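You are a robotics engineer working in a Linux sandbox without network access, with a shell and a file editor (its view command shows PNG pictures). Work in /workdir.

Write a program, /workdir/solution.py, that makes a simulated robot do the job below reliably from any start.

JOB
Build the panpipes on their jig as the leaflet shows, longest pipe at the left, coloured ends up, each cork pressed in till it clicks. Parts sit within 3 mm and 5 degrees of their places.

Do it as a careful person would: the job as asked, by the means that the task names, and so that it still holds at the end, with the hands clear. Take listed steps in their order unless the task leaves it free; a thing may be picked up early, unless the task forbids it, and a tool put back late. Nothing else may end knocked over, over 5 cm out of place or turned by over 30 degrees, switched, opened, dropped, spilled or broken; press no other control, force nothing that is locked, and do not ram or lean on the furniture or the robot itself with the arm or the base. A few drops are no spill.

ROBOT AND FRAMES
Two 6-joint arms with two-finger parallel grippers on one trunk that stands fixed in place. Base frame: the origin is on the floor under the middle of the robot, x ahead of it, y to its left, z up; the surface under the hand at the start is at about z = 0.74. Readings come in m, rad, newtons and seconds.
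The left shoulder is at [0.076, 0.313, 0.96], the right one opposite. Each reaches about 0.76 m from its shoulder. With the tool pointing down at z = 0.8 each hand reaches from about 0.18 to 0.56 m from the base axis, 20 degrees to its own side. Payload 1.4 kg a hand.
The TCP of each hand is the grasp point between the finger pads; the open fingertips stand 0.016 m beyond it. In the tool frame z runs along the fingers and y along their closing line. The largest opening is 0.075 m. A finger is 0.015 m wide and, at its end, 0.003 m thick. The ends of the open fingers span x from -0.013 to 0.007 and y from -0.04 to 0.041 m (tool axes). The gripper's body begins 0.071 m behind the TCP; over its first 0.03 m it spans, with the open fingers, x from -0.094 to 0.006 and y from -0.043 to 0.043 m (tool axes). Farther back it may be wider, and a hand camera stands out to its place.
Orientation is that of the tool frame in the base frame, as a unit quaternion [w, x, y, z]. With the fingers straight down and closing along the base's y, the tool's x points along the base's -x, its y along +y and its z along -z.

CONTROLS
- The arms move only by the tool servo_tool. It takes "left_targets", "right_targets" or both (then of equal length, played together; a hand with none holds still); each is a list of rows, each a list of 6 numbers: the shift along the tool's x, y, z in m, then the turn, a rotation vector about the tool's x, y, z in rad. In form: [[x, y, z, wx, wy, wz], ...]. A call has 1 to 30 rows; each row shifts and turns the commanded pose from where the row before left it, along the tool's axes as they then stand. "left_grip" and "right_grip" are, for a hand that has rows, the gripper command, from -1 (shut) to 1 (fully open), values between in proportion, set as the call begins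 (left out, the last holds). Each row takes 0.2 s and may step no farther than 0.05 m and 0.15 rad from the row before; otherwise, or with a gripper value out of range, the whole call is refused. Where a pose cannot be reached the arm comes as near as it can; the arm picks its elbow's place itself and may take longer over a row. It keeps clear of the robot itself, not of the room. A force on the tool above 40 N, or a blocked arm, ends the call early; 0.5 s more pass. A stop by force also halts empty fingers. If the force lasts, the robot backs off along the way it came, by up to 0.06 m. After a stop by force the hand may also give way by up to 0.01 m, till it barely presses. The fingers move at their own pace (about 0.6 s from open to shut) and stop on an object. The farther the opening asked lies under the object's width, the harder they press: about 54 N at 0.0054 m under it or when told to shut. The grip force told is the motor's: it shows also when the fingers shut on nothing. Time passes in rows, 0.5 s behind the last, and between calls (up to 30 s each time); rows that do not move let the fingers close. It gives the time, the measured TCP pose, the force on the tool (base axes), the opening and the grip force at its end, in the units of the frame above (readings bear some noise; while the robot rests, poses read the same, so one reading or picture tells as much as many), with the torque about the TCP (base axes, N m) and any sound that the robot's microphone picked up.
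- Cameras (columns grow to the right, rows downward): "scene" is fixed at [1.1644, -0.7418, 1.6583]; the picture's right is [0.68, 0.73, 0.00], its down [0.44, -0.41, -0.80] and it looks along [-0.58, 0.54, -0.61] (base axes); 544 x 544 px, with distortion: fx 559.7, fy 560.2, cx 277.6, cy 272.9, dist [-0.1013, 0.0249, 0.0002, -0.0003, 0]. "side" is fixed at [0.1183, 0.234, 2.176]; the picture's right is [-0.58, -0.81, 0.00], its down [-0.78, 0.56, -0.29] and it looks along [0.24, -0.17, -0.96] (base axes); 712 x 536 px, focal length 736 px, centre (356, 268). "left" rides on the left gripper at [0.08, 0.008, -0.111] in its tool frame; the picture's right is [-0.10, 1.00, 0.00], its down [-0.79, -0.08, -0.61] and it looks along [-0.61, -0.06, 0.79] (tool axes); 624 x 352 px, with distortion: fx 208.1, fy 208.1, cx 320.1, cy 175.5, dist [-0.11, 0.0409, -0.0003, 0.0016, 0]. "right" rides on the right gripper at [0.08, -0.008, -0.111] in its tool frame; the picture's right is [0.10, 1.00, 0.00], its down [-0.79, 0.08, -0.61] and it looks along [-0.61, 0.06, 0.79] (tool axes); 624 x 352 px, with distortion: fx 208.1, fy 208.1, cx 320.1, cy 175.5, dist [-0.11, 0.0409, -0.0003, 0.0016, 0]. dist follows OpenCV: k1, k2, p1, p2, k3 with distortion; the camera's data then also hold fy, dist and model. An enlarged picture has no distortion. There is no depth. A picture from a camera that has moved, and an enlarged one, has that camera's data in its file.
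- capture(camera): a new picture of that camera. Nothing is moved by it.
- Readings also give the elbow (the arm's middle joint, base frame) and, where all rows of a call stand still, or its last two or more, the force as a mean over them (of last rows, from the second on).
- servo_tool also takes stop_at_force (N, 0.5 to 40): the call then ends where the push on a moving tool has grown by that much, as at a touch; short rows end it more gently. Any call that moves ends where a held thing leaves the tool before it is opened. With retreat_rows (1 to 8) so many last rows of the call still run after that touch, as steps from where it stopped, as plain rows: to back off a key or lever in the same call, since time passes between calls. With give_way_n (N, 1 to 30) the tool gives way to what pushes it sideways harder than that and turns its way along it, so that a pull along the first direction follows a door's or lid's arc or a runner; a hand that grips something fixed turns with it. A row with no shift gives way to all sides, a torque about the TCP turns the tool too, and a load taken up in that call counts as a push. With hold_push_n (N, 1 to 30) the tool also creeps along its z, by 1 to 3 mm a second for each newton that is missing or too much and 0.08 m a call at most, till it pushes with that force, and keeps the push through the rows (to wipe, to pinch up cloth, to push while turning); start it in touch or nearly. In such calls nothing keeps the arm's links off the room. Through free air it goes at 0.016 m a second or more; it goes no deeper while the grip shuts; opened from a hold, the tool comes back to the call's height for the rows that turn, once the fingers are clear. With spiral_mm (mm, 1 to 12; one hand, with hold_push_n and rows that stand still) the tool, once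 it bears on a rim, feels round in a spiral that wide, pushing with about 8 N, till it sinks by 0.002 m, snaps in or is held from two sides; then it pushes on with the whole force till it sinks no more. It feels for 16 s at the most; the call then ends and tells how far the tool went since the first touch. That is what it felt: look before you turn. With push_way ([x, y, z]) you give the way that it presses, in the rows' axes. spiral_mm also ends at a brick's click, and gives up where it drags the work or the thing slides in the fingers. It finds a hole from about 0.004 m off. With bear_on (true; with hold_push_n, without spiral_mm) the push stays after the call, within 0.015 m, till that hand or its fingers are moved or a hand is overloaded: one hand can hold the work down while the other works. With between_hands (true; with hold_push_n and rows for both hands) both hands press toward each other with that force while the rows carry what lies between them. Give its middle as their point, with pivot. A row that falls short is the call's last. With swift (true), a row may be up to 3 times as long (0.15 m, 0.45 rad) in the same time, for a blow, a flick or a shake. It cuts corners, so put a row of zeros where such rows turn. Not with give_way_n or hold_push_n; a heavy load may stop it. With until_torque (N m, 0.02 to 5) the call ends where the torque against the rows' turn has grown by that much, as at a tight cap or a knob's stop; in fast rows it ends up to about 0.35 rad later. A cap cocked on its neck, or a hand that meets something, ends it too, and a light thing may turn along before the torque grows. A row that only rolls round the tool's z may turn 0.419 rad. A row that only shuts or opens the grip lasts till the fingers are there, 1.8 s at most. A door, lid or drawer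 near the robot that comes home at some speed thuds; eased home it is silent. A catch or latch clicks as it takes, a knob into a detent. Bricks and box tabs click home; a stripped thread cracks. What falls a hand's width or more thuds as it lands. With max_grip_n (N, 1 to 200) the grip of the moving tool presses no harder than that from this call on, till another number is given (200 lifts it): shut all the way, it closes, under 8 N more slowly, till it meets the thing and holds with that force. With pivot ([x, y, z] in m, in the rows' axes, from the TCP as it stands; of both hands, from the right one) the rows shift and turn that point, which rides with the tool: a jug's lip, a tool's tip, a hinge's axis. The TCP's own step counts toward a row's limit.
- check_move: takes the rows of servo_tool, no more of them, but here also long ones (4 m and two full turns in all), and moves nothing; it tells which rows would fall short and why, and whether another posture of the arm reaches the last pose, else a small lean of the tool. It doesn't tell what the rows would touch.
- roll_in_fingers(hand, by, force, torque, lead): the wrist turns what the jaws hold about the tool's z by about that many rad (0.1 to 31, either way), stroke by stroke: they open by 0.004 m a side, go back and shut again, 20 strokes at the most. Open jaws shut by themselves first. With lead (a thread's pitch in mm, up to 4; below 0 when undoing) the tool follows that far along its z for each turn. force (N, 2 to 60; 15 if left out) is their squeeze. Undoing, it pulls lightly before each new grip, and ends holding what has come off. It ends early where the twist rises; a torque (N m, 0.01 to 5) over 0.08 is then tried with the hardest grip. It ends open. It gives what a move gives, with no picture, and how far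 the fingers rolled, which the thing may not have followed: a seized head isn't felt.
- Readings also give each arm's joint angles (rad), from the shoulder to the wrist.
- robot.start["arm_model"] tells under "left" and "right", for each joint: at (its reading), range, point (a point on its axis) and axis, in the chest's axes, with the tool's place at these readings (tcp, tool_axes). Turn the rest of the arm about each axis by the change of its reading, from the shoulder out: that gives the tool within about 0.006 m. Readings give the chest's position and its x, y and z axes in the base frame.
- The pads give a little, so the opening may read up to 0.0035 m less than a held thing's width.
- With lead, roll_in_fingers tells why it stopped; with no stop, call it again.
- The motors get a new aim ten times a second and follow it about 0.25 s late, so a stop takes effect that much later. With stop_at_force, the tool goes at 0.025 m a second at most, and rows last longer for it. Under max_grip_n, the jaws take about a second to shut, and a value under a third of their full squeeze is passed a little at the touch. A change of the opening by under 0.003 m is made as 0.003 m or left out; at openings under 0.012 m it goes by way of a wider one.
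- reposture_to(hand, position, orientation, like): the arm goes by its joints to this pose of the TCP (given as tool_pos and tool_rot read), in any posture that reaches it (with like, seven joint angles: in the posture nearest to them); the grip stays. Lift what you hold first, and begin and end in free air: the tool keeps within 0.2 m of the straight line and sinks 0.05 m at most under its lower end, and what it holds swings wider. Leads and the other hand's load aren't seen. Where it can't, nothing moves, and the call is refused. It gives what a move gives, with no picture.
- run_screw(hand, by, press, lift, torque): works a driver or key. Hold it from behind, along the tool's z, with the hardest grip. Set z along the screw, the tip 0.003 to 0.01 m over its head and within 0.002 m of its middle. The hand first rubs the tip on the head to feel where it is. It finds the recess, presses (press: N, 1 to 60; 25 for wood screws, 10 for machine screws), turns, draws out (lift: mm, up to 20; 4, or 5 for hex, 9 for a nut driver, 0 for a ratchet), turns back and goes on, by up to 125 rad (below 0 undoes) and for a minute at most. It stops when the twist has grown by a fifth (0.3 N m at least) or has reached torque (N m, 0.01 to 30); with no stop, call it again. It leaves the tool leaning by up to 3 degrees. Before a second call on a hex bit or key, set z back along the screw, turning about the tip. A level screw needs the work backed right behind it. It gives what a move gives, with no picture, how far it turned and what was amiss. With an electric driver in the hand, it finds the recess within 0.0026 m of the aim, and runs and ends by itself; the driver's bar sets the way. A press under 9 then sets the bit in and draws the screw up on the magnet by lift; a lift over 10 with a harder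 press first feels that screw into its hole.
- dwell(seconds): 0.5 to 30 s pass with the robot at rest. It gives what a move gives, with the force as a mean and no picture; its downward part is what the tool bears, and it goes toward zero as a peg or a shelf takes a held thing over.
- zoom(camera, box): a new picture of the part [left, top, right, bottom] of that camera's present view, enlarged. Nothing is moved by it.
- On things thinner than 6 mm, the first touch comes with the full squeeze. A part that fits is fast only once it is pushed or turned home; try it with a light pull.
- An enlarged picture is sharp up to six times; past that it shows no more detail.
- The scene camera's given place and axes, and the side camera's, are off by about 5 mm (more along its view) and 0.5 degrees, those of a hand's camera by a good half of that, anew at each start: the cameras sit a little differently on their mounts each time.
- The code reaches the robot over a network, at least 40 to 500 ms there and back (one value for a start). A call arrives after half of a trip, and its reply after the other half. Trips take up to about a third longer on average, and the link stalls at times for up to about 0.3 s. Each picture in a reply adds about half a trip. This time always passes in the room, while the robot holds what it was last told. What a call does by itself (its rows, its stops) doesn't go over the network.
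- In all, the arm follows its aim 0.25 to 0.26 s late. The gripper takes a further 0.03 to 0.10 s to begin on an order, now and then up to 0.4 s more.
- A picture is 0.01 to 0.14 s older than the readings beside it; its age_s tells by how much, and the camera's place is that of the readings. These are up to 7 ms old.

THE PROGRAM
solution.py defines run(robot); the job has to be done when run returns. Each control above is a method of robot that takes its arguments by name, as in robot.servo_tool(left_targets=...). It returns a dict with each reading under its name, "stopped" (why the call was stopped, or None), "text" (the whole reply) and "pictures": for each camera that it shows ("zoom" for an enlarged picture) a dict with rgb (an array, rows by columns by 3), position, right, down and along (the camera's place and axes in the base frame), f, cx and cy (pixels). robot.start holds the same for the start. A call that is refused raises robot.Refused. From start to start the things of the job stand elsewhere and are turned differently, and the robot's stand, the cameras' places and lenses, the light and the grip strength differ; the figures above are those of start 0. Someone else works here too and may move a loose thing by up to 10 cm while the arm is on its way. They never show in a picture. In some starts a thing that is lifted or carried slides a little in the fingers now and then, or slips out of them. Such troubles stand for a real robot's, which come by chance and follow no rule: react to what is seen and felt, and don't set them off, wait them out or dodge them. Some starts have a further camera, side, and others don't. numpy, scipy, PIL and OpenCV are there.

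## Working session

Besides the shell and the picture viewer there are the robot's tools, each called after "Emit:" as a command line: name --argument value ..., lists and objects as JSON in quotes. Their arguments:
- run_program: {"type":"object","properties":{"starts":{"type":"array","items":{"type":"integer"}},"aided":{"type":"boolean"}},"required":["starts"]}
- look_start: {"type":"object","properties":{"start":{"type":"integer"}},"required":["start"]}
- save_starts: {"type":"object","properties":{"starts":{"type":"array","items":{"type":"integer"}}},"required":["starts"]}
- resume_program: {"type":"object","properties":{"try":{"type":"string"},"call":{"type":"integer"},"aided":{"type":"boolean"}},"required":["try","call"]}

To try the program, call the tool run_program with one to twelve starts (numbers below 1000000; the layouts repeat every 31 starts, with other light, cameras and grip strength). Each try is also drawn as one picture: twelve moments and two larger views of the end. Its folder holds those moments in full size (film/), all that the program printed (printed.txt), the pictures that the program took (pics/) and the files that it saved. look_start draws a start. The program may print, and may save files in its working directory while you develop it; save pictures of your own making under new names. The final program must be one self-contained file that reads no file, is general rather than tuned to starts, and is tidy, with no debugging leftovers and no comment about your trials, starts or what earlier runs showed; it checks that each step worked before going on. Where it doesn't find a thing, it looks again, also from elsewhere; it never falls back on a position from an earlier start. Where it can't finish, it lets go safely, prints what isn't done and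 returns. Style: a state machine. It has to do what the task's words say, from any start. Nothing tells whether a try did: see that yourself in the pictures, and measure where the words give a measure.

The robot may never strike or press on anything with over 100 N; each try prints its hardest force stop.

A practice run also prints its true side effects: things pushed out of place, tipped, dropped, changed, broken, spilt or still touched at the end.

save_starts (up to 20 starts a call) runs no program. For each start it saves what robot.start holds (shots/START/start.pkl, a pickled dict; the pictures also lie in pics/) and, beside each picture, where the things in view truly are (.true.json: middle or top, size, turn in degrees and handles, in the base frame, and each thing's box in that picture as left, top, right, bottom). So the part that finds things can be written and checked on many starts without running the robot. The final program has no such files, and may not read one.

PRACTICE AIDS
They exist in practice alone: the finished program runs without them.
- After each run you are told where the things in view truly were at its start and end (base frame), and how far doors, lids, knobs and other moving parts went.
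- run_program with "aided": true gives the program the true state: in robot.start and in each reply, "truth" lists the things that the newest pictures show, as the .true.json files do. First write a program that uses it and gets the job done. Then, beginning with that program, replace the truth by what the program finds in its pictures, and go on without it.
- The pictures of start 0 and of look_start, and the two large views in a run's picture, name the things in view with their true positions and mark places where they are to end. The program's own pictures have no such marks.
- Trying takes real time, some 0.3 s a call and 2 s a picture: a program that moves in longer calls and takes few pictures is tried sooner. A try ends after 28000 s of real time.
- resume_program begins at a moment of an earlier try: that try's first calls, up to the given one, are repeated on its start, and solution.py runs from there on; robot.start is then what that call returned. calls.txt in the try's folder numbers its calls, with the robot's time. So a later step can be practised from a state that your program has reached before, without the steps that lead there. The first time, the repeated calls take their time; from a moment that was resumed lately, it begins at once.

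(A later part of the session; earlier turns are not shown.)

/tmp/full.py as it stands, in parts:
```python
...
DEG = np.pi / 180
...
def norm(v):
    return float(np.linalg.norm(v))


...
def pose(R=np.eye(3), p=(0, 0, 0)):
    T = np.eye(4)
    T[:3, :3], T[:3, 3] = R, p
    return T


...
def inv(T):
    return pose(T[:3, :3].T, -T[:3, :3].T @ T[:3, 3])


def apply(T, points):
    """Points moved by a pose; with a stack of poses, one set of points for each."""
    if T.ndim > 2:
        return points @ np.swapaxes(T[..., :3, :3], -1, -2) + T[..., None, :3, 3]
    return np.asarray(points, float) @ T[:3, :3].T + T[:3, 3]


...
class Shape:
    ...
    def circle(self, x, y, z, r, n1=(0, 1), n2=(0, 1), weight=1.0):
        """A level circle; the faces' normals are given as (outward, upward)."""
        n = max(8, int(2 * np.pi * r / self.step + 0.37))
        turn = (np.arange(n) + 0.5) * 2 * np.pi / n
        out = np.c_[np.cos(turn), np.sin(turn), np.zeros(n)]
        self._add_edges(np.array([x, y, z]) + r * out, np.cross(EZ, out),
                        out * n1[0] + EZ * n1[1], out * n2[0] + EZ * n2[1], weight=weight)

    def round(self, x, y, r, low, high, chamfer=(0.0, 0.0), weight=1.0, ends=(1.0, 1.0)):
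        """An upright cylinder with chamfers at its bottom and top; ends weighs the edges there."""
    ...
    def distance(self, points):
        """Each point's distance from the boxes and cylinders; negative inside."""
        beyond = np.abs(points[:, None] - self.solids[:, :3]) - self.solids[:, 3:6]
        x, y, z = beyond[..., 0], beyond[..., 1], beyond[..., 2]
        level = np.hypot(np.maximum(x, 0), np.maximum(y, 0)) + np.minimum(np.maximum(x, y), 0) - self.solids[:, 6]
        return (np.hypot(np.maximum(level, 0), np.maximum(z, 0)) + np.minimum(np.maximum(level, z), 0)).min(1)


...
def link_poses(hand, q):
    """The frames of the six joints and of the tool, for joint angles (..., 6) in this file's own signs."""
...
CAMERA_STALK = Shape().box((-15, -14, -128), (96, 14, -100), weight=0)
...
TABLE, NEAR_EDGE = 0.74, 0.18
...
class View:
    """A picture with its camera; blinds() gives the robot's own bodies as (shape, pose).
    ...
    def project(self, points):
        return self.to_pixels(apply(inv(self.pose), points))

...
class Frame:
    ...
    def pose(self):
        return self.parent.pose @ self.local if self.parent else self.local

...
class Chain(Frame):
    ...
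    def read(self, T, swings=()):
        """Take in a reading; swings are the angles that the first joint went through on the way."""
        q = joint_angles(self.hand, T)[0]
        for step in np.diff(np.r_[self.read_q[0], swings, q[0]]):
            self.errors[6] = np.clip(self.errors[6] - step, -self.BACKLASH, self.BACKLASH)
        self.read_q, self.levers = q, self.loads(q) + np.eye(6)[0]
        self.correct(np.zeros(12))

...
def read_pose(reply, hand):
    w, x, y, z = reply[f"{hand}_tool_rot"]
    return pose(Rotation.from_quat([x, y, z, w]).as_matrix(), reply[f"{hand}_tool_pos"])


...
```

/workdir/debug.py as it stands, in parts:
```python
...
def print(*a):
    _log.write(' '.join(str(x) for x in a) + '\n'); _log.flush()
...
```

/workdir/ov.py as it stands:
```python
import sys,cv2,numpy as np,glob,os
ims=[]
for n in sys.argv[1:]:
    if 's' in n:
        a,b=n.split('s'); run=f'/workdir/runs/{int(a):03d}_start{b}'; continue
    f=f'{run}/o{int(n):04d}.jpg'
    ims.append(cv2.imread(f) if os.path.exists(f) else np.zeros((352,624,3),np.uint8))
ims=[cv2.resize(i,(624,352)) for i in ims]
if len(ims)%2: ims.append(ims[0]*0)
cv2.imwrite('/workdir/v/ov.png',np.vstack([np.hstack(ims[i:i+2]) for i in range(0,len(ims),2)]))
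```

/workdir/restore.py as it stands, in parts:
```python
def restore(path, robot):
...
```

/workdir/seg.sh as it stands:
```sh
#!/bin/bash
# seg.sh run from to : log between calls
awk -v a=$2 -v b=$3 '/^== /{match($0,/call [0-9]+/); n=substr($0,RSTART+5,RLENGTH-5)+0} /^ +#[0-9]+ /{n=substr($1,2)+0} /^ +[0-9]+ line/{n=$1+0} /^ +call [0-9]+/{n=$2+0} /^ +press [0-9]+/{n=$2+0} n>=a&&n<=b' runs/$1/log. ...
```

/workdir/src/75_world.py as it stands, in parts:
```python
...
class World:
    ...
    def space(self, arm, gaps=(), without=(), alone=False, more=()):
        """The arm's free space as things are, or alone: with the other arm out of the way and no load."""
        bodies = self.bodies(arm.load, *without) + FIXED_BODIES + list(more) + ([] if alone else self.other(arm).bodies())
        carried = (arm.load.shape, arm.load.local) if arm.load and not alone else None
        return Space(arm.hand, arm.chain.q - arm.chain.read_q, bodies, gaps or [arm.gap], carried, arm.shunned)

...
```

Emit:
run_program --starts '[101,102,103,104,105,106,107,108]'

```text
start 101: the program ran to its end; ended at 1669 s after 929 calls; force stops 0; side effects: none; picture: runs/040_start101/film.png
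truly, at the start (base frame, m): plain band middle [0.675, 0.405, 0.748], turned -100.0 degrees; strap band middle [0.597, 0.186, 0.748], turned 95.0 degrees; cane pipe middle [0.494, 0.45, 0.838], turned -77.0 degrees; cane pipe middle [0.505, 0.399, 0.829], turned -77.0 degrees; cane pipe middle [0.482, 0.5, 0.821], turned -77.0 degrees; cane pipe middle [0.432, 0.489, 0.81], turned -77.0 degrees; cane pipe middle [0.455, 0.387, 0.804], turned -77.0 degrees; cane pipe middle [0.393, 0.427, 0.797], turned -77.0 degrees; cane pipe middle [0.404, 0.376, 0.792], turned -77.0 degrees; cane pipe middle [0.381, 0.477, 0.788], turned -77.0 degrees; tuning cork middle [0.354, -0.041, 0.749], turned 114.0 degrees; tuning cork middle [0.359, -0.097, 0.749], turned -91.0 degrees; tuning cork middle [0.36, -0.157, 0.749], turned -4.0 degrees; tuning cork middle [0.502, 0.011, 0.76], turned -71.0 degrees; tuning cork middle [0.512, -0.179, 0.749], turned -162.0 degrees; tuning cork middle [0.533, 0.053, 0.749], turned 134.0 degrees
truly, at the end (base frame, m): plain band middle [0.46, 0.18, 0.778], turned -90.0 degrees; strap band middle [0.46, 0.18, 0.81], turned 90.0 degrees; cane pipe middle [0.46, 0.253, 0.846], turned -151.0 degrees; cane pipe middle [0.46, 0.232, 0.837], turned -161.0 degrees; cane pipe middle [0.46, 0.211, 0.829], turned -169.0 degrees; cane pipe middle [0.46, 0.19, 0.819], turned 40.0 degrees; cane pipe middle [0.46, 0.169, 0.812], turned 92.0 degrees; cane pipe middle [0.46, 0.148, 0.805], turned 134.0 degrees; cane pipe middle [0.46, 0.127, 0.801], turned 160.0 degrees; cane pipe middle [0.46, 0.106, 0.796], turned 160.0 degrees; tuning cork middle [0.46, 0.232, 0.916], turned -90.0 degrees; tuning cork middle [0.46, 0.211, 0.9], turned -89.0 degrees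; tuning cork middle [0.46, 0.253, 0.934], turned 111.0 degrees; tuning cork middle [0.46, 0.19, 0.879], turned -131.0 degrees; tuning cork middle [0.46, 0.148, 0.852], turned -110.0 degrees; tuning cork middle [0.46, 0.106, 0.835], turned 61.0 degrees
calls 929 real 2182s cpu 182s mem 214/295 open 0 clicked 8 unseen []
21 approach: the plain band is not where it was
21 search plain band
638 insert: the cork is not seen over its place
701 approach: the cork lies the other way round
787 approach: the fingers have no room at the cork
789 approach: the fingers have no room at the cork
791 approach: the fingers have no room at the cork

start 102: the program ran to its end; ended at 1597 s after 946 calls; force stops 0; side effects: none; picture: runs/040_start102/film.png
truly, at the start (base frame, m): plain band middle [0.352, 0.215, 0.748], turned 42.0 degrees; strap band middle [0.597, 0.253, 0.748], turned -94.0 degrees; cane pipe middle [0.521, 0.442, 0.838], turned -91.0 degrees; cane pipe middle [0.52, 0.39, 0.829], turned -91.0 degrees; cane pipe middle [0.522, 0.494, 0.821], turned -91.0 degrees; cane pipe middle [0.47, 0.495, 0.81], turned -91.0 degrees; cane pipe middle [0.468, 0.391, 0.804], turned -91.0 degrees; cane pipe middle [0.417, 0.444, 0.797], turned -91.0 degrees; cane pipe middle [0.416, 0.392, 0.792], turned -91.0 degrees; cane pipe middle [0.418, 0.496, 0.788], turned -91.0 degrees; tuning cork middle [0.464, 0.019, 0.749], turned -164.0 degrees; tuning cork middle [0.461, -0.03, 0.749], turned 55.0 degrees; tuning cork middle [0.403, -0.112, 0.749], turned -150.0 degrees; tuning cork middle [0.515, 0.046, 0.755], turned 0.0 degrees; tuning cork middle [0.512, -0.14, 0.749], turned -90.0 degrees; tuning cork middle [0.574, 0.069, 0.749], turned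 -83.0 degrees
truly, at the end (base frame, m): plain band middle [0.51, 0.18, 0.778], turned -90.0 degrees; strap band middle [0.51, 0.179, 0.81], turned -90.0 degrees; cane pipe middle [0.511, 0.253, 0.846], turned -110.0 degrees; cane pipe middle [0.51, 0.232, 0.837], turned -160.0 degrees; cane pipe middle [0.51, 0.211, 0.829], turned -150.0 degrees; cane pipe middle [0.51, 0.19, 0.819], turned -90.0 degrees; cane pipe middle [0.51, 0.169, 0.812], turned 38.0 degrees; cane pipe middle [0.51, 0.148, 0.805], turned 49.0 degrees; cane pipe middle [0.51, 0.127, 0.801], turned 60.0 degrees; cane pipe middle [0.51, 0.106, 0.796], turned 38.0 degrees; tuning cork middle [0.51, 0.169, 0.867], turned -108.0 degrees; tuning cork middle [0.51, 0.19, 0.879], turned -143.0 degrees; tuning cork middle [0.51, 0.232, 0.916], turned -115.0 degrees; tuning cork middle [0.51, 0.106, 0.835], turned -122.0 degrees; tuning cork middle [0.51, 0.211, 0.9], turned -110.0 degrees; tuning cork middle [0.51, 0.148, 0.852], turned -131.0 degrees
calls 946 real 2037s cpu 173s mem 214/414 open 0 clicked 8 unseen []
794 approach: the fingers have no room at the cork
796 approach: the fingers have no room at the cork
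798 approach: the fingers have no room at the cork

start 103: the program ran to its end; ended at 1593 s after 831 calls; force stops 0; side effects: none; picture: runs/040_start103/film.png
truly, at the start (base frame, m): plain band middle [0.526, 0.05, 0.748], turned 90.0 degrees; strap band middle [0.6, 0.096, 0.748], turned -100.0 degrees; cane pipe middle [0.458, 0.28, 0.838], turned -91.0 degrees; cane pipe middle [0.458, 0.228, 0.829], turned -91.0 degrees; cane pipe middle [0.459, 0.332, 0.821], turned -91.0 degrees; cane pipe middle [0.407, 0.333, 0.81], turned -91.0 degrees; cane pipe middle [0.406, 0.229, 0.804], turned -91.0 degrees; cane pipe middle [0.354, 0.281, 0.797], turned -91.0 degrees; cane pipe middle [0.354, 0.229, 0.792], turned -91.0 degrees; cane pipe middle [0.355, 0.333, 0.788], turned -91.0 degrees; tuning cork middle [0.409, -0.18, 0.749], turned -166.0 degrees; tuning cork middle [0.443, -0.21, 0.76], turned -90.0 degrees; tuning cork middle [0.433, -0.307, 0.749], turned 180.0 degrees; tuning cork middle [0.488, -0.129, 0.749], turned -143.0 degrees; tuning cork middle [0.493, -0.34, 0.749], turned -100.0 degrees; tuning cork middle [0.537, -0.163, 0.76], turned -90.0 degrees
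truly, at the end (base frame, m): plain band middle [0.46, 0.03, 0.778], turned 90.0 degrees; strap band middle [0.46, 0.03, 0.81], turned -90.0 degrees; cane pipe middle [0.46, 0.103, 0.846], turned -170.0 degrees; cane pipe middle [0.46, 0.082, 0.837], turned 103.0 degrees; cane pipe middle [0.46, 0.061, 0.829], turned -150.0 degrees; cane pipe middle [0.46, 0.041, 0.819], turned -90.0 degrees; cane pipe middle [0.46, 0.02, 0.812], turned 180.0 degrees; cane pipe middle [0.46, -0.001, 0.805], turned -99.0 degrees; cane pipe middle [0.46, -0.023, 0.801], turned -41.0 degrees; cane pipe middle [0.46, -0.043, 0.796], turned -71.0 degrees; tuning cork middle [0.46, -0.043, 0.835], turned -44.0 degrees; tuning cork middle [0.46, 0.082, 0.916], turned -80.0 degrees; tuning cork middle [0.46, 0.02, 0.867], turned -101.0 degrees; tuning cork middle [0.46, -0.001, 0.852], turned -100.0 degrees; tuning cork middle [0.46, 0.041, 0.879], turned -140.0 degrees; tuning cork middle [0.46, 0.062, 0.9], turned -73.0 degrees
calls 831 real 2066s cpu 147s mem 207/341 open 0 clicked 8 unseen []
608 insert: the cork is not seen over its place

start 104: the program ran to its end; ended at 1374 s after 848 calls; force stops 0; side effects: none; picture: runs/040_start104/film.png
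truly, at the start (base frame, m): plain band middle [0.322, 0.171, 0.748], turned 53.0 degrees; strap band middle [0.597, 0.156, 0.748], turned -110.0 degrees; cane pipe middle [0.496, 0.419, 0.838], turned -69.0 degrees; cane pipe middle [0.514, 0.371, 0.829], turned -69.0 degrees; cane pipe middle [0.477, 0.468, 0.821], turned -69.0 degrees; cane pipe middle [0.428, 0.449, 0.81], turned -69.0 degrees; cane pipe middle [0.466, 0.352, 0.804], turned -69.0 degrees; cane pipe middle [0.399, 0.381, 0.797], turned -69.0 degrees; cane pipe middle [0.417, 0.333, 0.792], turned -69.0 degrees; cane pipe middle [0.38, 0.43, 0.788], turned -69.0 degrees; tuning cork middle [0.402, 0.002, 0.749], turned 99.0 degrees; tuning cork middle [0.37, -0.083, 0.749], turned 152.0 degrees; tuning cork middle [0.399, -0.178, 0.749], turned -66.0 degrees; tuning cork middle [0.514, -0.032, 0.749], turned -140.0 degrees; tuning cork middle [0.49, -0.157, 0.76], turned -90.0 degrees; tuning cork middle [0.567, 0.001, 0.749], turned -164.0 degrees
truly, at the end (base frame, m): plain band middle [0.46, 0.13, 0.778], turned -90.0 degrees; strap band middle [0.46, 0.13, 0.81], turned -90.0 degrees; cane pipe middle [0.46, 0.204, 0.846], turned -102.0 degrees; cane pipe middle [0.46, 0.182, 0.837], turned -169.0 degrees; cane pipe middle [0.46, 0.161, 0.829], turned -113.0 degrees; cane pipe middle [0.46, 0.14, 0.819], turned -97.0 degrees; cane pipe middle [0.46, 0.119, 0.812], turned 160.0 degrees; cane pipe middle [0.46, 0.098, 0.805], turned 169.0 degrees; cane pipe middle [0.46, 0.078, 0.801], turned 170.0 degrees; cane pipe middle [0.46, 0.057, 0.796], turned 151.0 degrees; tuning cork middle [0.46, 0.119, 0.867], turned -70.0 degrees; tuning cork middle [0.46, 0.161, 0.9], turned -130.0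 degrees; tuning cork middle [0.46, 0.204, 0.934], turned 100.0 degrees; tuning cork middle [0.46, 0.057, 0.835], turned -85.0 degrees; tuning cork middle [0.46, 0.182, 0.916], turned -52.0 degrees; tuning cork middle [0.46, 0.078, 0.843], turned -109.0 degrees
calls 848 real 1856s cpu 152s mem 188/322 open 0 clicked 8 unseen []

start 105: the program ran to its end; ended at 1781 s after 907 calls; force stops 0; side effects: none; picture: runs/040_start105/film.png
truly, at the start (base frame, m): plain band middle [0.555, 0.062, 0.748], turned -89.0 degrees; strap band middle [0.611, 0.076, 0.748], turned 87.0 degrees; cane pipe middle [0.596, 0.329, 0.838], turned -77.0 degrees; cane pipe middle [0.608, 0.279, 0.829], turned -77.0 degrees; cane pipe middle [0.585, 0.38, 0.821], turned -77.0 degrees; cane pipe middle [0.534, 0.369, 0.81], turned -77.0 degrees; cane pipe middle [0.557, 0.267, 0.804], turned -77.0 degrees; cane pipe middle [0.495, 0.307, 0.797], turned -77.0 degrees; cane pipe middle [0.506, 0.256, 0.792], turned -77.0 degrees; cane pipe middle [0.484, 0.358, 0.788], turned -77.0 degrees; tuning cork middle [0.404, -0.124, 0.749], turned -142.0 degrees; tuning cork middle [0.367, -0.164, 0.749], turned -15.0 degrees; tuning cork middle [0.437, -0.262, 0.749], turned -120.0 degrees; tuning cork middle [0.496, -0.079, 0.749], turned -135.0 degrees; tuning cork middle [0.49, -0.207, 0.76], turned -90.0 degrees; tuning cork middle [0.562, -0.068, 0.749], turned 51.0 degrees
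truly, at the end (base frame, m): plain band middle [0.46, 0.08, 0.778], turned -90.0 degrees; strap band middle [0.46, 0.079, 0.81], turned -90.0 degrees; cane pipe middle [0.46, 0.153, 0.846], turned 180.0 degrees; cane pipe middle [0.46, 0.132, 0.837], turned -154.0 degrees; cane pipe middle [0.46, 0.112, 0.829], turned 179.0 degrees; cane pipe middle [0.46, 0.09, 0.819], turned -90.0 degrees; cane pipe middle [0.46, 0.069, 0.812], turned 180.0 degrees; cane pipe middle [0.46, 0.048, 0.805], turned 139.0 degrees; cane pipe middle [0.46, 0.027, 0.801], turned 139.0 degrees; cane pipe middle [0.46, 0.007, 0.796], turned 150.0 degrees; tuning cork middle [0.46, 0.048, 0.852], turned -57.0 degrees; tuning cork middle [0.46, 0.153, 0.934], turned 87.0 degrees; tuning cork middle [0.46, 0.069, 0.867], turned -91.0 degrees; tuning cork middle [0.46, 0.007, 0.835], turned -108.0 degrees; tuning cork middle [0.46, 0.132, 0.916], turned -68.0 degrees; tuning cork middle [0.46, 0.112, 0.9], turned -71.0 degrees
calls 907 real 2301s cpu 159s mem 191/393 open 0 clicked 8 unseen []
616 carry: the cork has slid in the fingers

start 106: the program ran to its end; ended at 1581 s after 987 calls; force stops 0; side effects: none; picture: runs/040_start106/film.png
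truly, at the start (base frame, m): plain band middle [0.324, 0.049, 0.748], turned 111.0 degrees; strap band middle [0.654, 0.082, 0.748], turned -115.0 degrees; cane pipe middle [0.469, 0.306, 0.838], turned -117.0 degrees; cane pipe middle [0.445, 0.26, 0.829], turned -117.0 degrees; cane pipe middle [0.492, 0.353, 0.821], turned -117.0 degrees; cane pipe middle [0.446, 0.376, 0.81], turned -117.0 degrees; cane pipe middle [0.399, 0.284, 0.804], turned -117.0 degrees; cane pipe middle [0.376, 0.354, 0.797], turned -117.0 degrees; cane pipe middle [0.352, 0.307, 0.792], turned -117.0 degrees; cane pipe middle [0.4, 0.4, 0.788], turned -117.0 degrees; tuning cork middle [0.419, -0.014, 0.749], turned -178.0 degrees; tuning cork middle [0.493, -0.11, 0.76], turned -90.0 degrees; tuning cork middle [0.473, -0.187, 0.749], turned 17.0 degrees; tuning cork middle [0.568, -0.009, 0.749], turned 24.0 degrees; tuning cork middle [0.517, -0.209, 0.749], turned 94.0 degrees; tuning cork middle [0.645, -0.076, 0.749], turned -24.0 degrees
truly, at the end (base frame, m): plain band middle [0.51, 0.13, 0.778], turned 90.0 degrees; strap band middle [0.51, 0.13, 0.81], turned -90.0 degrees; cane pipe middle [0.51, 0.204, 0.846], turned -151.0 degrees; cane pipe middle [0.51, 0.182, 0.837], turned -160.0 degrees; cane pipe middle [0.51, 0.162, 0.829], turned -161.0 degrees; cane pipe middle [0.51, 0.14, 0.819], turned -90.0 degrees; cane pipe middle [0.51, 0.119, 0.812], turned -87.0 degrees; cane pipe middle [0.51, 0.098, 0.805], turned -111.0 degrees; cane pipe middle [0.51, 0.078, 0.801], turned -88.0 degrees; cane pipe middle [0.51, 0.057, 0.796], turned 28.0 degrees; tuning cork middle [0.51, 0.14, 0.879], turned 78.0 degrees; tuning cork middle [0.51, 0.182, 0.916], turned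 -131.0 degrees; tuning cork middle [0.51, 0.119, 0.867], turned -131.0 degrees; tuning cork middle [0.51, 0.162, 0.9], turned -120.0 degrees; tuning cork middle [0.51, 0.204, 0.934], turned -130.0 degrees; tuning cork middle [0.51, 0.098, 0.852], turned -109.0 degrees
calls 987 real 2041s cpu 149s mem 220/298 open 0 clicked 8 unseen []
818 approach: the fingers have no room at the cork

start 107: the program ran to its end; ended at 2006 s after 1108 calls; force stops 1, the hardest at 41 N; side effects: none; picture: runs/040_start107/film.png
truly, at the start (base frame, m): plain band middle [0.569, 0.102, 0.748], turned -89.0 degrees; strap band middle [0.635, 0.152, 0.748], turned -87.0 degrees; cane pipe middle [0.421, 0.299, 0.838], turned -65.0 degrees; cane pipe middle [0.443, 0.252, 0.829], turned -65.0 degrees; cane pipe middle [0.4, 0.346, 0.821], turned -65.0 degrees; cane pipe middle [0.352, 0.324, 0.81], turned -65.0 degrees; cane pipe middle [0.396, 0.23, 0.804], turned -65.0 degrees; cane pipe middle [0.327, 0.255, 0.797], turned -65.0 degrees; cane pipe middle [0.349, 0.208, 0.792], turned -65.0 degrees; cane pipe middle [0.305, 0.303, 0.788], turned -65.0 degrees; tuning cork middle [0.372, -0.128, 0.76], turned -79.0 degrees; tuning cork middle [0.38, -0.174, 0.76], turned -79.0 degrees; tuning cork middle [0.443, -0.281, 0.749], turned 53.0 degrees; tuning cork middle [0.418, -0.119, 0.76], turned -79.0 degrees; tuning cork middle [0.5, -0.299, 0.749], turned -41.0 degrees; tuning cork middle [0.597, -0.109, 0.749], turned -37.0 degrees
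truly, at the end (base frame, m): plain band middle [0.46, 0.08, 0.778], turned -90.0 degrees; strap band middle [0.461, 0.08, 0.81], turned -90.0 degrees; cane pipe middle [0.46, 0.154, 0.846], turned -163.0 degrees; cane pipe middle [0.46, 0.132, 0.837], turned 145.0 degrees; cane pipe middle [0.46, 0.112, 0.829], turned -150.0 degrees; cane pipe middle [0.46, 0.09, 0.819], turned -90.0 degrees; cane pipe middle [0.46, 0.07, 0.812], turned 180.0 degrees; cane pipe middle [0.46, 0.049, 0.805], turned -31.0 degrees; cane pipe middle [0.46, 0.028, 0.801], turned -17.0 degrees; cane pipe middle [0.46, 0.006, 0.796], turned -12.0 degrees; tuning cork middle [0.46, 0.154, 0.934], turned -34.0 degrees; tuning cork middle [0.46, 0.132, 0.916], turned -91.0 degrees; tuning cork middle [0.46, 0.112, 0.9], turned -61.0 degrees; tuning cork middle [0.46, 0.07, 0.867], turned 30.0 degrees; tuning cork middle [0.46, 0.09, 0.879], turned -68.0 degrees; tuning cork middle [0.46, 0.028, 0.843], turned -58.0 degrees
calls 1108 real 2572s cpu 190s mem 226/292 open 0 clicked 8 unseen []
337 carry: the pipe 8 is not seen over its place
344 carry: the pipe 8 has slid in the fingers
366 insert: the right arm was stopped: stopped in row 4 (right hand): the force on the tool passed its
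393 carry: the right arm was stopped: stopped in row 5 (right hand): the held thing left the tool; th
395 search pipe 8
605 carry: the cork is not seen over its place
611 carry: the cork is not seen over its place
676 insert: the right arm does not get where it is sent
709 insert: the right arm does not get where it is sent
715 carry: the cork has slid in the fingers
851 approach: the fingers have no room at the cork
963 approach: the fingers have no room at the cork

start 108: the program ran to its end; ended at 1517 s after 883 calls; force stops 0; side effects: none; picture: runs/040_start108/film.png
truly, at the start (base frame, m): plain band middle [0.549, -0.021, 0.748], turned -83.0 degrees; strap band middle [0.64, -0.22, 0.748], turned 92.0 degrees; cane pipe middle [0.615, 0.232, 0.838], turned -104.0 degrees; cane pipe middle [0.602, 0.182, 0.829], turned -104.0 degrees; cane pipe middle [0.628, 0.283, 0.821], turned -104.0 degrees; cane pipe middle [0.577, 0.295, 0.81], turned -104.0 degrees; cane pipe middle [0.552, 0.195, 0.804], turned -104.0 degrees; cane pipe middle [0.514, 0.258, 0.797], turned -104.0 degrees; cane pipe middle [0.502, 0.207, 0.792], turned -104.0 degrees; cane pipe middle [0.527, 0.308, 0.788], turned -104.0 degrees; tuning cork middle [0.403, -0.159, 0.749], turned -157.0 degrees; tuning cork middle [0.386, -0.281, 0.749], turned -68.0 degrees; tuning cork middle [0.379, -0.343, 0.749], turned -11.0 degrees; tuning cork middle [0.488, -0.181, 0.749], turned -159.0 degrees; tuning cork middle [0.506, -0.355, 0.749], turned 68.0 degrees; tuning cork middle [0.571, -0.193, 0.749], turned -112.0 degrees
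truly, at the end (base frame, m): plain band middle [0.46, -0.02, 0.778], turned -90.0 degrees; strap band middle [0.46, -0.021, 0.81], turned 90.0 degrees; cane pipe middle [0.46, 0.053, 0.846], turned 170.0 degrees; cane pipe middle [0.46, 0.032, 0.837], turned 169.0 degrees; cane pipe middle [0.46, 0.011, 0.829], turned 169.0 degrees; cane pipe middle [0.46, -0.01, 0.819], turned -90.0 degrees; cane pipe middle [0.46, -0.03, 0.812], turned -50.0 degrees; cane pipe middle [0.46, -0.052, 0.805], turned -88.0 degrees; cane pipe middle [0.46, -0.073, 0.801], turned -51.0 degrees; cane pipe middle [0.46, -0.094, 0.796], turned -97.0 degrees; tuning cork middle [0.46, -0.052, 0.852], turned -122.0 degrees; tuning cork middle [0.46, -0.01, 0.879], turned -99.0 degrees; tuning cork middle [0.46, -0.03, 0.867], turned -69.0 degrees; tuning cork middle [0.46, -0.094, 0.835], turned -105.0 degrees; tuning cork middle [0.46, 0.053, 0.934], turned -91.0 degrees; tuning cork middle [0.46, -0.073, 0.843], turned -84.0 degrees
calls 883 real 2004s cpu 160s mem 188/337 open 0 clicked 8 unseen []
```

```bash
cd /workdir && ./seg.sh 040_start107 320 398 150 | grep -v "jig 0\.[6-9]\|pipe [0-7] 0\.[6-9]\|stand 0" | cut -c1-140 | head -130
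```

```text
 #320 pipe 8 0.88/123 [1.1 1.1 -0.2 0.7 -0.2 -0.3]
 321 line err [0.4 1.3 1.1] turn [-0.09 0.32 0.18] F [ 0.1 -0.9 1.1] gap 27
 322 line err [ 0.4 0.1 -2.4] turn [-0.25 -0.03 -0.14] F [-0.6 -1. -2.1] gap 27
 323 line err [ 0.5 0.4 -0.8] turn [-0.07 -0.16 -0.07] F [ 0.5 3. -0.2] gap 27
 #324 pipe 8 0.90/118 [1.0 0.9 -0.3 0.2 0.0 -0.2]
 325 line err [0. 0.5 2.4] turn [-0.2 -0.13 0.16] F [-0.9 -1.4 0. ] gap 27
 326 line err [-0.5 -0.5 -0.6] turn [-0.26 -0.11 0.2 ] F [-0.9 0.5 -0.4] gap 27
== grasp (call 326, 793s) mem 212/292
 327 line err [-0.4 -0.2 2.1] turn [-0.09 -0.14 0.16] F [-0.5 -2.6 0. ] gap 27
 328 line err [-0.3 0.3 0.5] turn [-0.09 -0.14 0.19] F [0.3 4. 0.4] gap 27
 331 line err [ 0.1 -0.8 -3. ] turn [-0.19 -0.01 -0.19] F [ 2.1 5.6 -0.9] gap 16
 332 line err [-0. -0. -2.5] turn [ 0.24 -0.1 -0.16] F [2.5 5.2 0. ] gap 16
 #333 pipe 8 0.85/89 [-5.1 -2.6 3.6 -2.1 3.5 0.1]
 follow pipe 8 True [-5.0 -2.5 3.5 -2.0 3.4 0.1]
== carry (call 333, 806s) mem 212/292
 #336 pipe 7 0.59/74 [-0.1 -1.6 -3.1 1.0 0.7 -0.1]
 #336 pipe 8 0.51/70 [-0.4 0.3 0.5 0.1 0.4 0.0]
 #337 pipe 8 0.19/23 BAD [-1.0 -0.7 0.5 0.0 -0.1 -0.0]
 follow pipe 8 False [-0.3 0.2 0.3 0.0 0.3 0.0]
!! MISHAP the pipe 8 is not seen over its place
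== recover (call 337, 833s) mem 236/292
== carry (call 338, 838s) mem 236/292
 #343 pipe 8 0.73/62 [0.2 0.1 0.0 -0.2 0.3 -0.4]
 #344 pipe 8 0.97/49 [0.0 -0.1 -0.1 0.0 -0.4 -0.0]
 follow pipe 8 True [-23.6 -13.0 5.2 -14.0 23.8 -0.5]
 gate 30: part vs seat [ -1.7 -37.1 46.3] turn [-29.85 -2.82 -0.6 ]
!! MISHAP the pipe 8 has slid in the fingers
== recover (call 344, 869s) mem 239/292
== carry (call 345, 872s) mem 239/292
 #349 pipe 8 0.53/72 [0.2 -0.0 0.1 -0.1 0.3 -1.0]
 #350 pipe 8 1.00/19 [0.6 0.4 0.3 0.0 -0.2 -0.1]
 gate 30: part vs seat [ 4.1 -3. 44.5] turn [-0.35 -0.16 -1.28]
 holding h39/t77 watcher at [321.8 172. 868.1]
== insert (call 350, 901s) mem 215/292
 351 line h=36.0 err [ 0.8 -1.7 0.1] turn [-0.17 -0.16 -0.45] F [-0.9 0.1 1.3] gap 16
 352 line h=36.0 err [ 0.5 -1.5 0.1] turn [-0.1 -0.13 -0.49] F [-0.3 -0.3 1.2] gap 16
 353 line h=36.0 err [ 1.7 -0.5 0.7] turn [-0.07 -0.2 -0.42] F [-1.8 -0.4 1. ] gap 16
 #354 pipe 8 0.56/64 [0.2 0.1 0.1 -0.1 0.2 -0.7]
 #355 pipe 8 1.00/22 [0.3 0.1 0.2 0.1 -0.2 -0.1]
 gate 30: part vs seat [ 2.2 -0.6 36.8] turn [ 0.06 -0.38 -1.28]
 356 line h=32.5 err [ 0.7 -0.5 -0.7] turn [-0.01 0.11 -0.61] F [ 0.1 -0.3 -0.5] gap 16
 357 line h=32.5 err [ 0.7 -0.7 -0.4] turn [ 0.04 0.17 -0.26] F [-0.2 0.8 -1. ] gap 16
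 358 line h=32.5 err [ 0.7 -0.3 0. ] turn [ 0.03 0.17 -0.38] F [ 0.6 -0.6 -2.3] gap 16
 359 line h=29.0 err [ 0.4 -0.6 0.8] turn [ 0.02 0.28 -0.1 ] F [ 0. -0.9 1.3] gap 16
 360 line h=26.0 err [0.7 0.1 1.6] turn [ 0.42 -0.3 0.02] F [-0.9 -0.4 4.2] gap 16
 361 line h=24.5 err [ 0.1 -0.1 0.4] turn [ 0.36 -0.13 0.05] F [ 0. -0.7 1.3] gap 16
 #362 pipe 8 0.53/63 [0.2 0.3 0.3 -0.1 0.2 -1.1]
 #363 pipe 8 1.00/28 [-0.3 -0.3 0.1 -0.1 0.1 0.0]
 gate 30: part vs seat [ 0.1 -0.1 25.4] turn [ 0.32 0.02 -1.02]
 364 line h=15.4 err [-0.7 0.4 0.5] turn [ 0.14 0.05 -0.25] F [-1.3 -0.7 1.8] gap 16
 365 line h=5.9 err [-0.6 0.7 0.9] turn [ 0.27 -0.1 -0.16] F [-2.6 -1.4 4.4] gap 16
 call 366 TEXT ['stopped in row 4 (right hand): the force on the tool passed its limit at 41 N (the readings are from after the stop); the c
!! MISHAP the right arm was stopped: stopped in row 4 (right hand): the force on the tool passed its limit at 41 N (the readings are from af
== recover (call 366, 937s) mem 225/292
== set_aside (call 367, 944s) mem 225/292
== carry (call 367, 946s) mem 225/292
 #371 pipe 8 0.88/74 [0.3 -0.3 -0.5 0.1 -0.2 -0.4]
 holding h-85/t13 watcher at [ 151.2 390. 1113.7]
== insert (call 371, 972s) mem 225/292
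 372 line h=6.0 err [ 0.7 -0.8 1.5] turn [-0.31 0.27 0.08] F [ 0.1 -0.3 0.5] gap 16
 373 line h=-1.2 err [0.1 0.4 1.4] turn [-0.24 0.2 0.07] F [ 0.3 -0.9 -0.2] gap 16
== release (call 373, 978s) mem 225/292
 #377 pipe 8 0.93/100 [2.1 2.8 -0.1 0.8 0.5 0.0]
 follow pipe 8 True [-0.4 0.9 -0.1 0.8 0.5 0.0]
 #377 pipe 8 0.94/100 [0.4 0.3 0.1 0.0 0.0 0.0]
== choose (call 377, 983s) mem 225/292
## pipe 8 at [ 527.2 -206.8 748.9] cost 0.6 right w18 h94/t45 -> jig [455.4 -7.1 759.9] 
== approach (call 377, 983s) mem 225/292
 #380 cork block 0.91/200 [-1.3 -1.0 -3.3 -0.1 -0.1 0.1]
 #380 pipe 8 0.89/118 [-0.0 2.6 1.8 0.1 0.1 -0.2]
 follow pipe 8 True [-1.0 2.2 1.5 0.1 0.1 0.0]
 381 line err [ 0. -1.2 0.6] turn [-0.07 0.31 0.08] F [-2.7 0.9 0.6] gap 27
 382 line err [-0.4 -0.3 -2.4] turn [ 0.03 -0.16 -0.11] F [ 3.9 -1.1 -0.6] gap 27
 383 line err [-0.7 -0.1 -0.9] turn [ 0.11 -0.08 -0.04] F [-1.2 0.5 0.8] gap 27
 #384 cork block 0.94/141 [-0.1 0.2 -0.4 0.1 -0.1 -0.0]
 #384 pipe 8 0.84/94 [0.4 0.3 -0.5 0.0 -0.0 -0.1]
 385 line err [ 0.9 -0.2 1.3] turn [-0.15 -0.27 -0.01] F [-2.9 -0.2 0.6] gap 27
 386 line err [0.6 0.3 0. ] turn [ 0.04 -0.15 0.2 ] F [-1.1 -0.2 0.7] gap 27
== grasp (call 386, 999s) mem 225/292
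 387 line err [ 0.6 0.1 -0.4] turn [-0.03 -0.02 0.18] F [0.4 0.4 0.6] gap 27
 390 line err [-0.3 0. -2.4] turn [ 0.01 -0.01 -0.02] F [ 2.1 -0.8 -1.2] gap 16
 391 line err [-1.1 -0. -0.6] turn [-0.01 -0.06 -0. ] F [-2.3 -0.7 -0.1] gap 16
 #392 pipe 8 0.89/73 [0.7 1.3 -0.8 0.1 -0.2 0.3]
 follow pipe 8 True [0.7 1.3 -0.8 0.1 -0.2 0.3]
== carry (call 392, 1010s) mem 225/292
 call 393 TEXT ['heard: thud', 'stopped in row 5 (right hand): the held thing left the tool; the commanded pose is now the measured one']
!! MISHAP the right arm was stopped: stopped in row 5 (right hand): the held thing left the tool; the commanded pose is now the measured one
== recover (call 393, 1013s) mem 225/292
== choose (call 395, 1015s) mem 225/292
== search (call 395, 1015s) mem 225/292
 #397 cork block 0.94/211 [-0.8 0.6 -0.0 0.0 0.2 -0.2]
 #397 pipe 8 0.28/35 BAD [-2.0 0.9 -0.1 0.2 0.3 0.1]
 #397 pipe 8 0.27/22 BAD [-1.9 1.0 0.1 0.2 0.3 0.1]
 #397 pipe 8 0.24/22 BAD [-1.7 0.8 0.4 0.2 0.3 0.1]
 #397 pipe 8 0.37/42 BAD [-2.5 1.0 0.1 0.1 0.1 0.1]
 #397 pipe 8 0.31/67 BAD [0.7 -0.2 -1.5 -0.1 0.1 -0.0]
 #397 find pipe 8 0.88/128 
 at [ 519.8 -206.4 749. ] yaw -91 10.0s
== choose (call 397, 1029s) mem 225/292
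## pipe 8 at [ 519.8 -206.4 749. ] cost 1.4 right w18 h89/t45 -> jig [455.1 -6.8 760. ] 
== approach (call 397, 1029s) mem 225/292
```

```bash
cd /workdir && cat restore.py; ls runs/040_start107/ck03[3-9]*; grep "call 366" runs/040_start107/log.txt | head -1 | cut -c1-400; python3 - <<'E'
import pickle,numpy as np
np.set_printoptions(precision=3,suppress=True)
L=pickle.load(open('/workdir/runs/040_start107/log.pkl','rb'))
for e in L:
    if 363<=e['n']<=367: print(e['n'],e['true'][:3,3],e['true'][:3,2],e['force'],e['torque'],e['rows'])
E
python3 ov.py 40s107 333 336 344 362 363 392
```

```text
def restore(path, robot):
    import pickle, os
    named = {k: v for k, v in globals().items() if isinstance(v, (Shape, type))}
    named.update({f'pipe{k}': v for k, v in enumerate(PIPES)}); named.update(robot=robot, refused=getattr(robot, 'Refused', KeyError), grips=None)
    for k, v in pickle.load(open(os.path.dirname(path) + '/lens.pkl', 'rb')).items(): named[k] = View.__new__(View); vars(named[k]).update(v)
    class U(pickle.Unpickler):
        def persistent_load(self, k): return (k[1] if k[0] == 'reply' else k) if isinstance(k, tuple) else named[k]
    job, calls = U(open(path, 'rb')).load(); w = job.world
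    if 'DBG' in globals(): DBG['calls'] = calls
    old = job.move.part.grips if job.move and job.move.part else []
    for part, fresh in zip(w.parts, [new_band('', PLAIN_BAND)] + [new_pipe(k) for k in range(8)] + [new_band('', STRAP_BAND)] + [new_cork()] * 8): part.grips, part.yaws, part.rests = fresh.grips, fresh.yaws, fresh.rests; part.presses = getattr(part, 'presses', 0)
    if not hasattr(job, 'setbacks'): job.setbacks, job.least_left, job.counted, job.move = 0, np.inf, True, NO_MOVE
    if job.move.grips: job.move = job.move._replace(grips=job.move.part.grips[old.index(job.move.grips)])
    if not hasattr(job, 'unseen'):
        job.unseen = []
        for b in w.stand_pegs + w.jig_pegs + w.holes + w.mouths + list(w.homes.values()):
            b.price = 0; b.gates = [gate(g.height / MM, g.marks / MM, g[2][1] / MM) for g in b.gates]
        w.homes = {p: [b] for p, b in w.homes.items()}; w.homes[w.strap] += [strap_posts(w.jig, (13, 6), 0.6), strap_posts(w.jig, (25, 14, 8), 1.2)]
        job.steps = [(p, w.homes[p[0]] if p[0] in w.homes else [b]) for p, b in job.steps]
        if job.move.berth and job.move.berth.lying: job.move.berth.gates = (NO_GATE,)
    for t, yaws in ((w.jig, range(-24, 25, 4)), (w.stand, range(-88, 89, 4)), (w.block, range(-44, 45, 4))): t.yaws, t.rests = yaws, [np.eye(4)]
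    for t in w.things: vars(t).pop('stances', None)
    w.heard = collections.Counter(getattr(w, 'heard', ()))
    for arm in w.arms: arm.heard = w.heard; arm.goal = getattr(arm, 'goal', arm.read); arm.shunned = getattr(arm, 'shunned', []); arm.chain.correct(np.zeros(12))
    return job
runs/040_start107/ck0333.pkl
runs/040_start107/ck0337.pkl
runs/040_start107/ck0338.pkl
runs/040_start107/ck0344.pkl
runs/040_start107/ck0345.pkl
runs/040_start107/ck0350.pkl
runs/040_start107/ck0366.pkl
runs/040_start107/ck0367.pkl
runs/040_start107/ck0371.pkl
runs/040_start107/ck0377.pkl
runs/040_start107/ck0392.pkl
runs/040_start107/ck0393.pkl
runs/040_start107/ck0395.pkl
runs/040_start107/ck0397.pkl
   call 366 TEXT ['stopped in row 4 (right hand): the force on the tool passed its limit at 41 N (the readings are from after the stop); the commanded pose is now the measured one']
364 [ 0.446 -0.015  0.837] [ 0.73   0.645 -0.226] [-1.3 -0.7  1.8] [0.   0.01 0.02] 6
365 [ 0.446 -0.015  0.828] [ 0.73   0.647 -0.222] [-2.6 -1.4  4.4] [-0.3   0.27 -0.08] 6
366 [ 0.447 -0.014  0.828] [ 0.73   0.647 -0.22 ] [-3.6 -1.1  7.8] [-0.88  0.94 -0.16] 5
367 [ 0.445 -0.015  0.916] [ 0.73   0.647 -0.221] [ 0.   0.1 -1.9] [ 0.04 -0.02  0.  ] 17
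```

View /workdir/v/ov.png

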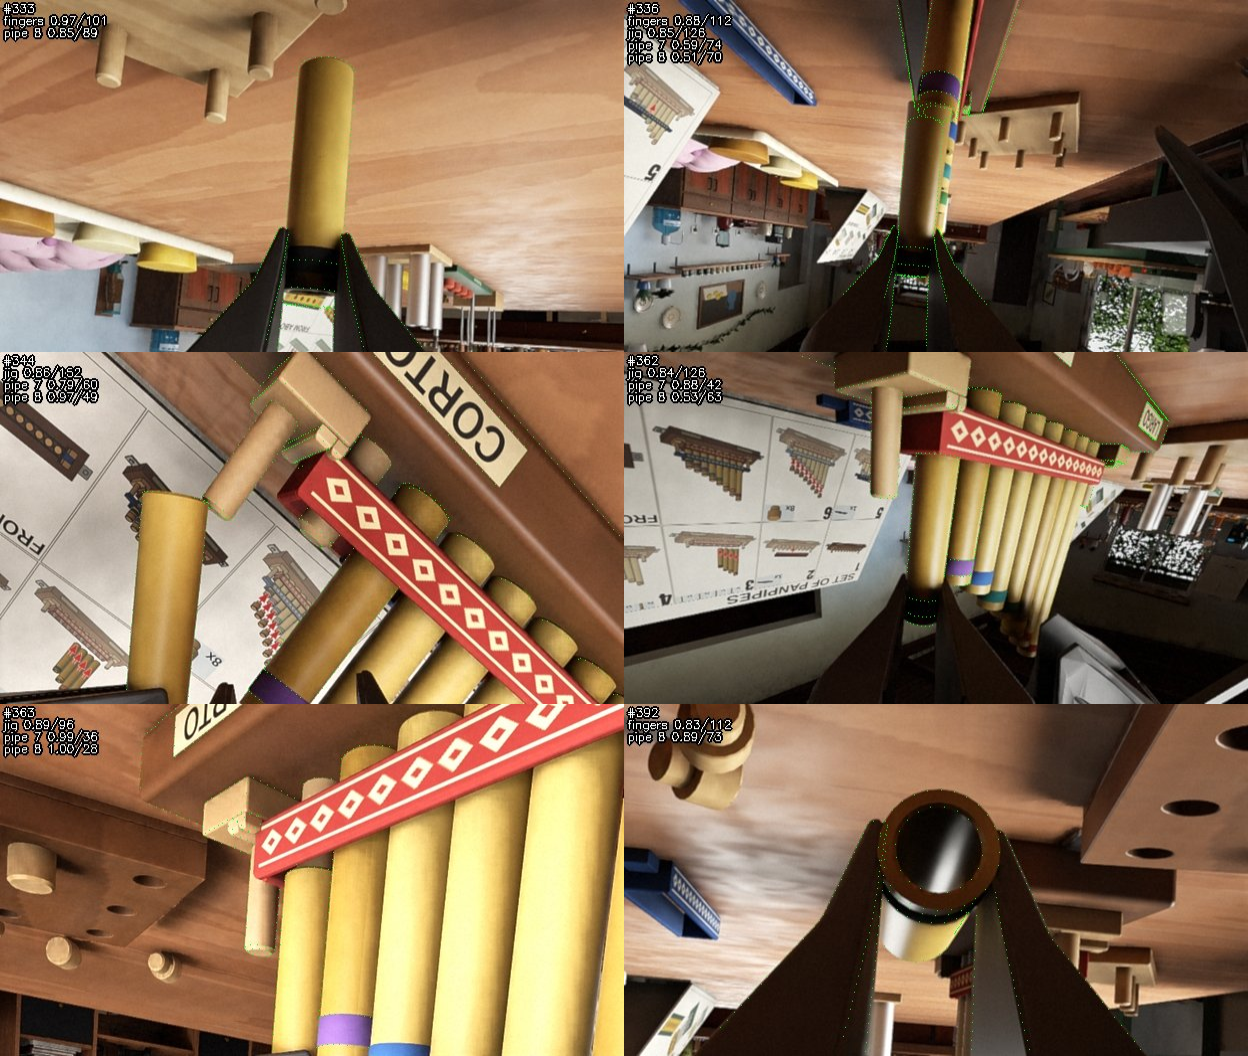

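```bash
cd /workdir && cat > t9.py <<'E'
import sys,glob
exec(''.join(open(f).read() for f in sorted(glob.glob('src/[0-9]*.py')))); exec(open('restore.py').read())
np.set_printoptions(precision=1,suppress=True,linewidth=200)
job=restore(sys.argv[1],object()); w=job.world; arm=job.move.arm
print('q',arm.chain.q/DEG, 'tcp',arm.pose[:3,3]*1000)
for j,F in enumerate(arm.chain.frames): print(j,F[:3,3]*1000)
sp=w.space(arm,alone=True); fr=link_poses(arm.hand,arm.chain.q)
C=np.vstack([apply(fr[j],p) for j,p in sp.groups]); tag=np.concatenate([[j]*len(p) for j,p in sp.groups])
loc=apply(inv(arm.pose),C)
g=C[:,2]-TABLE-sp.radii; k=g.argmin(); print('table',g[k]*1000,tag[k],loc[k]*1000)
for t in w.things:
    if t.known and t is not arm.load:
        g=t.shape.distance(apply(inv(t.pose),C))-sp.radii; k=g.argmin()
        if g[k]<0.03: print(t.name,t.middle*1000,'gap',round(g[k]*1000,1),'link',tag[k],'ball',loc[k]*1000,'thing in tool',apply(inv(arm.pose),t.middle)*1000)
E
OMP_NUM_THREADS=1 python3 t9.py runs/040_start107/ck0366.pkl; ls runs/040_start107/film | head -30; sed -n '364,368p' runs/040_start107/calls.txt | cut -c1-100
```

```text
q [ 34.3  38.5 138.5 -73.9   6.8  -1.9] tcp [446.8 -14.4 828.3]
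0 [  60. -300.  960.]
1 [  76.5 -288.7  960. ]
2 [ 212.4 -196.1 1166.5]
3 [ 272.4 -155.2  925. ]
4 [ 332.  -114.6  908.2]
5 [ 332.  -114.6  908.2]
6 [446.4 -14.4 827.8]
table 10.927456939009959 6 [  81.9    6.6 -114.6]
jig [458.   66.7 770.6] gap 20.1 link 6 ball [  4.6 -10.6   1.8] thing in tool [42.5 53.5 73.3]
cork block [ 417.  -177.6  749. ] gap 0.6 link 6 ball [  81.9   -5.4 -114.7] thing in tool [ 106.4 -102.1 -109.9]
pipe 6 [457.5  35.6 805.2] gap 22.7 link 6 ball [-4.8  9.9 14.3] thing in tool [13.4 30.4 45.2]
pipe 7 [456.5  14.3 800.6] gap 1.8 link 6 ball [-4.8  9.9 14.3] thing in tool [21.2 15.1 31.7]
cork [ 362.9 -138.6  760. ] gap 3.7 link 6 ball [  81.9   -5.4 -114.7] thing in tool [  98.7  -37.1 -126.5]
00_0s.png
01_54s.png
02_116s.png
03_184s.png
04_288s.png
05_448s.png
06_692s.png
07_852s.png
08_1053s.png
09_1298s.png
10_1687s.png
11_2006s.png
364 677.4 s servo_tool
365 679.3 s servo_tool
366 680.8 s servo_tool
367 685.0 s servo_tool
368 691.9 s servo_tool
```

```bash
cd /workdir && cat > t10.py <<'E'
import sys,glob,pickle
exec(''.join(open(f).read() for f in sorted(glob.glob('src/[0-9]*.py'))))
tiles=[]
for s in (0,3,5):
    st=pickle.load(open(f'shots/{s}/start.pkl','rb'))
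    for cam,hand in (('scene','right'),('side','right')):
        if cam not in st['pictures']: continue
        v=View(st['pictures'][cam]); T=read_pose(st,hand)
        c=v.project(apply(T,np.array([[0.04,0,-0.11]])))[0]; K=5; h=50
        M=np.float32([[K,0,-K*(c[0]-h)],[0,K,-K*(c[1]-h)]])
        im=cv2.warpAffine(v.rgb[:,:,::-1],M,(2*h*K,2*h*K),flags=cv2.INTER_CUBIC)
        for b in CAMERA_STALK.balls[-2:]:
            P=apply(T,b[None,:3]); p=(v.project(P)[0]-c+h)*K
            cv2.circle(im,tuple(int(x) for x in p),int(K*b[3]*v.f/norm(P[0]-v.pose[:3,3])),(0,255,0),1)
        tiles.append(im)
cv2.imwrite('v/cam.png',np.hstack(tiles[:3]))
E
python3 t10.py
```

```text
(no output)
```

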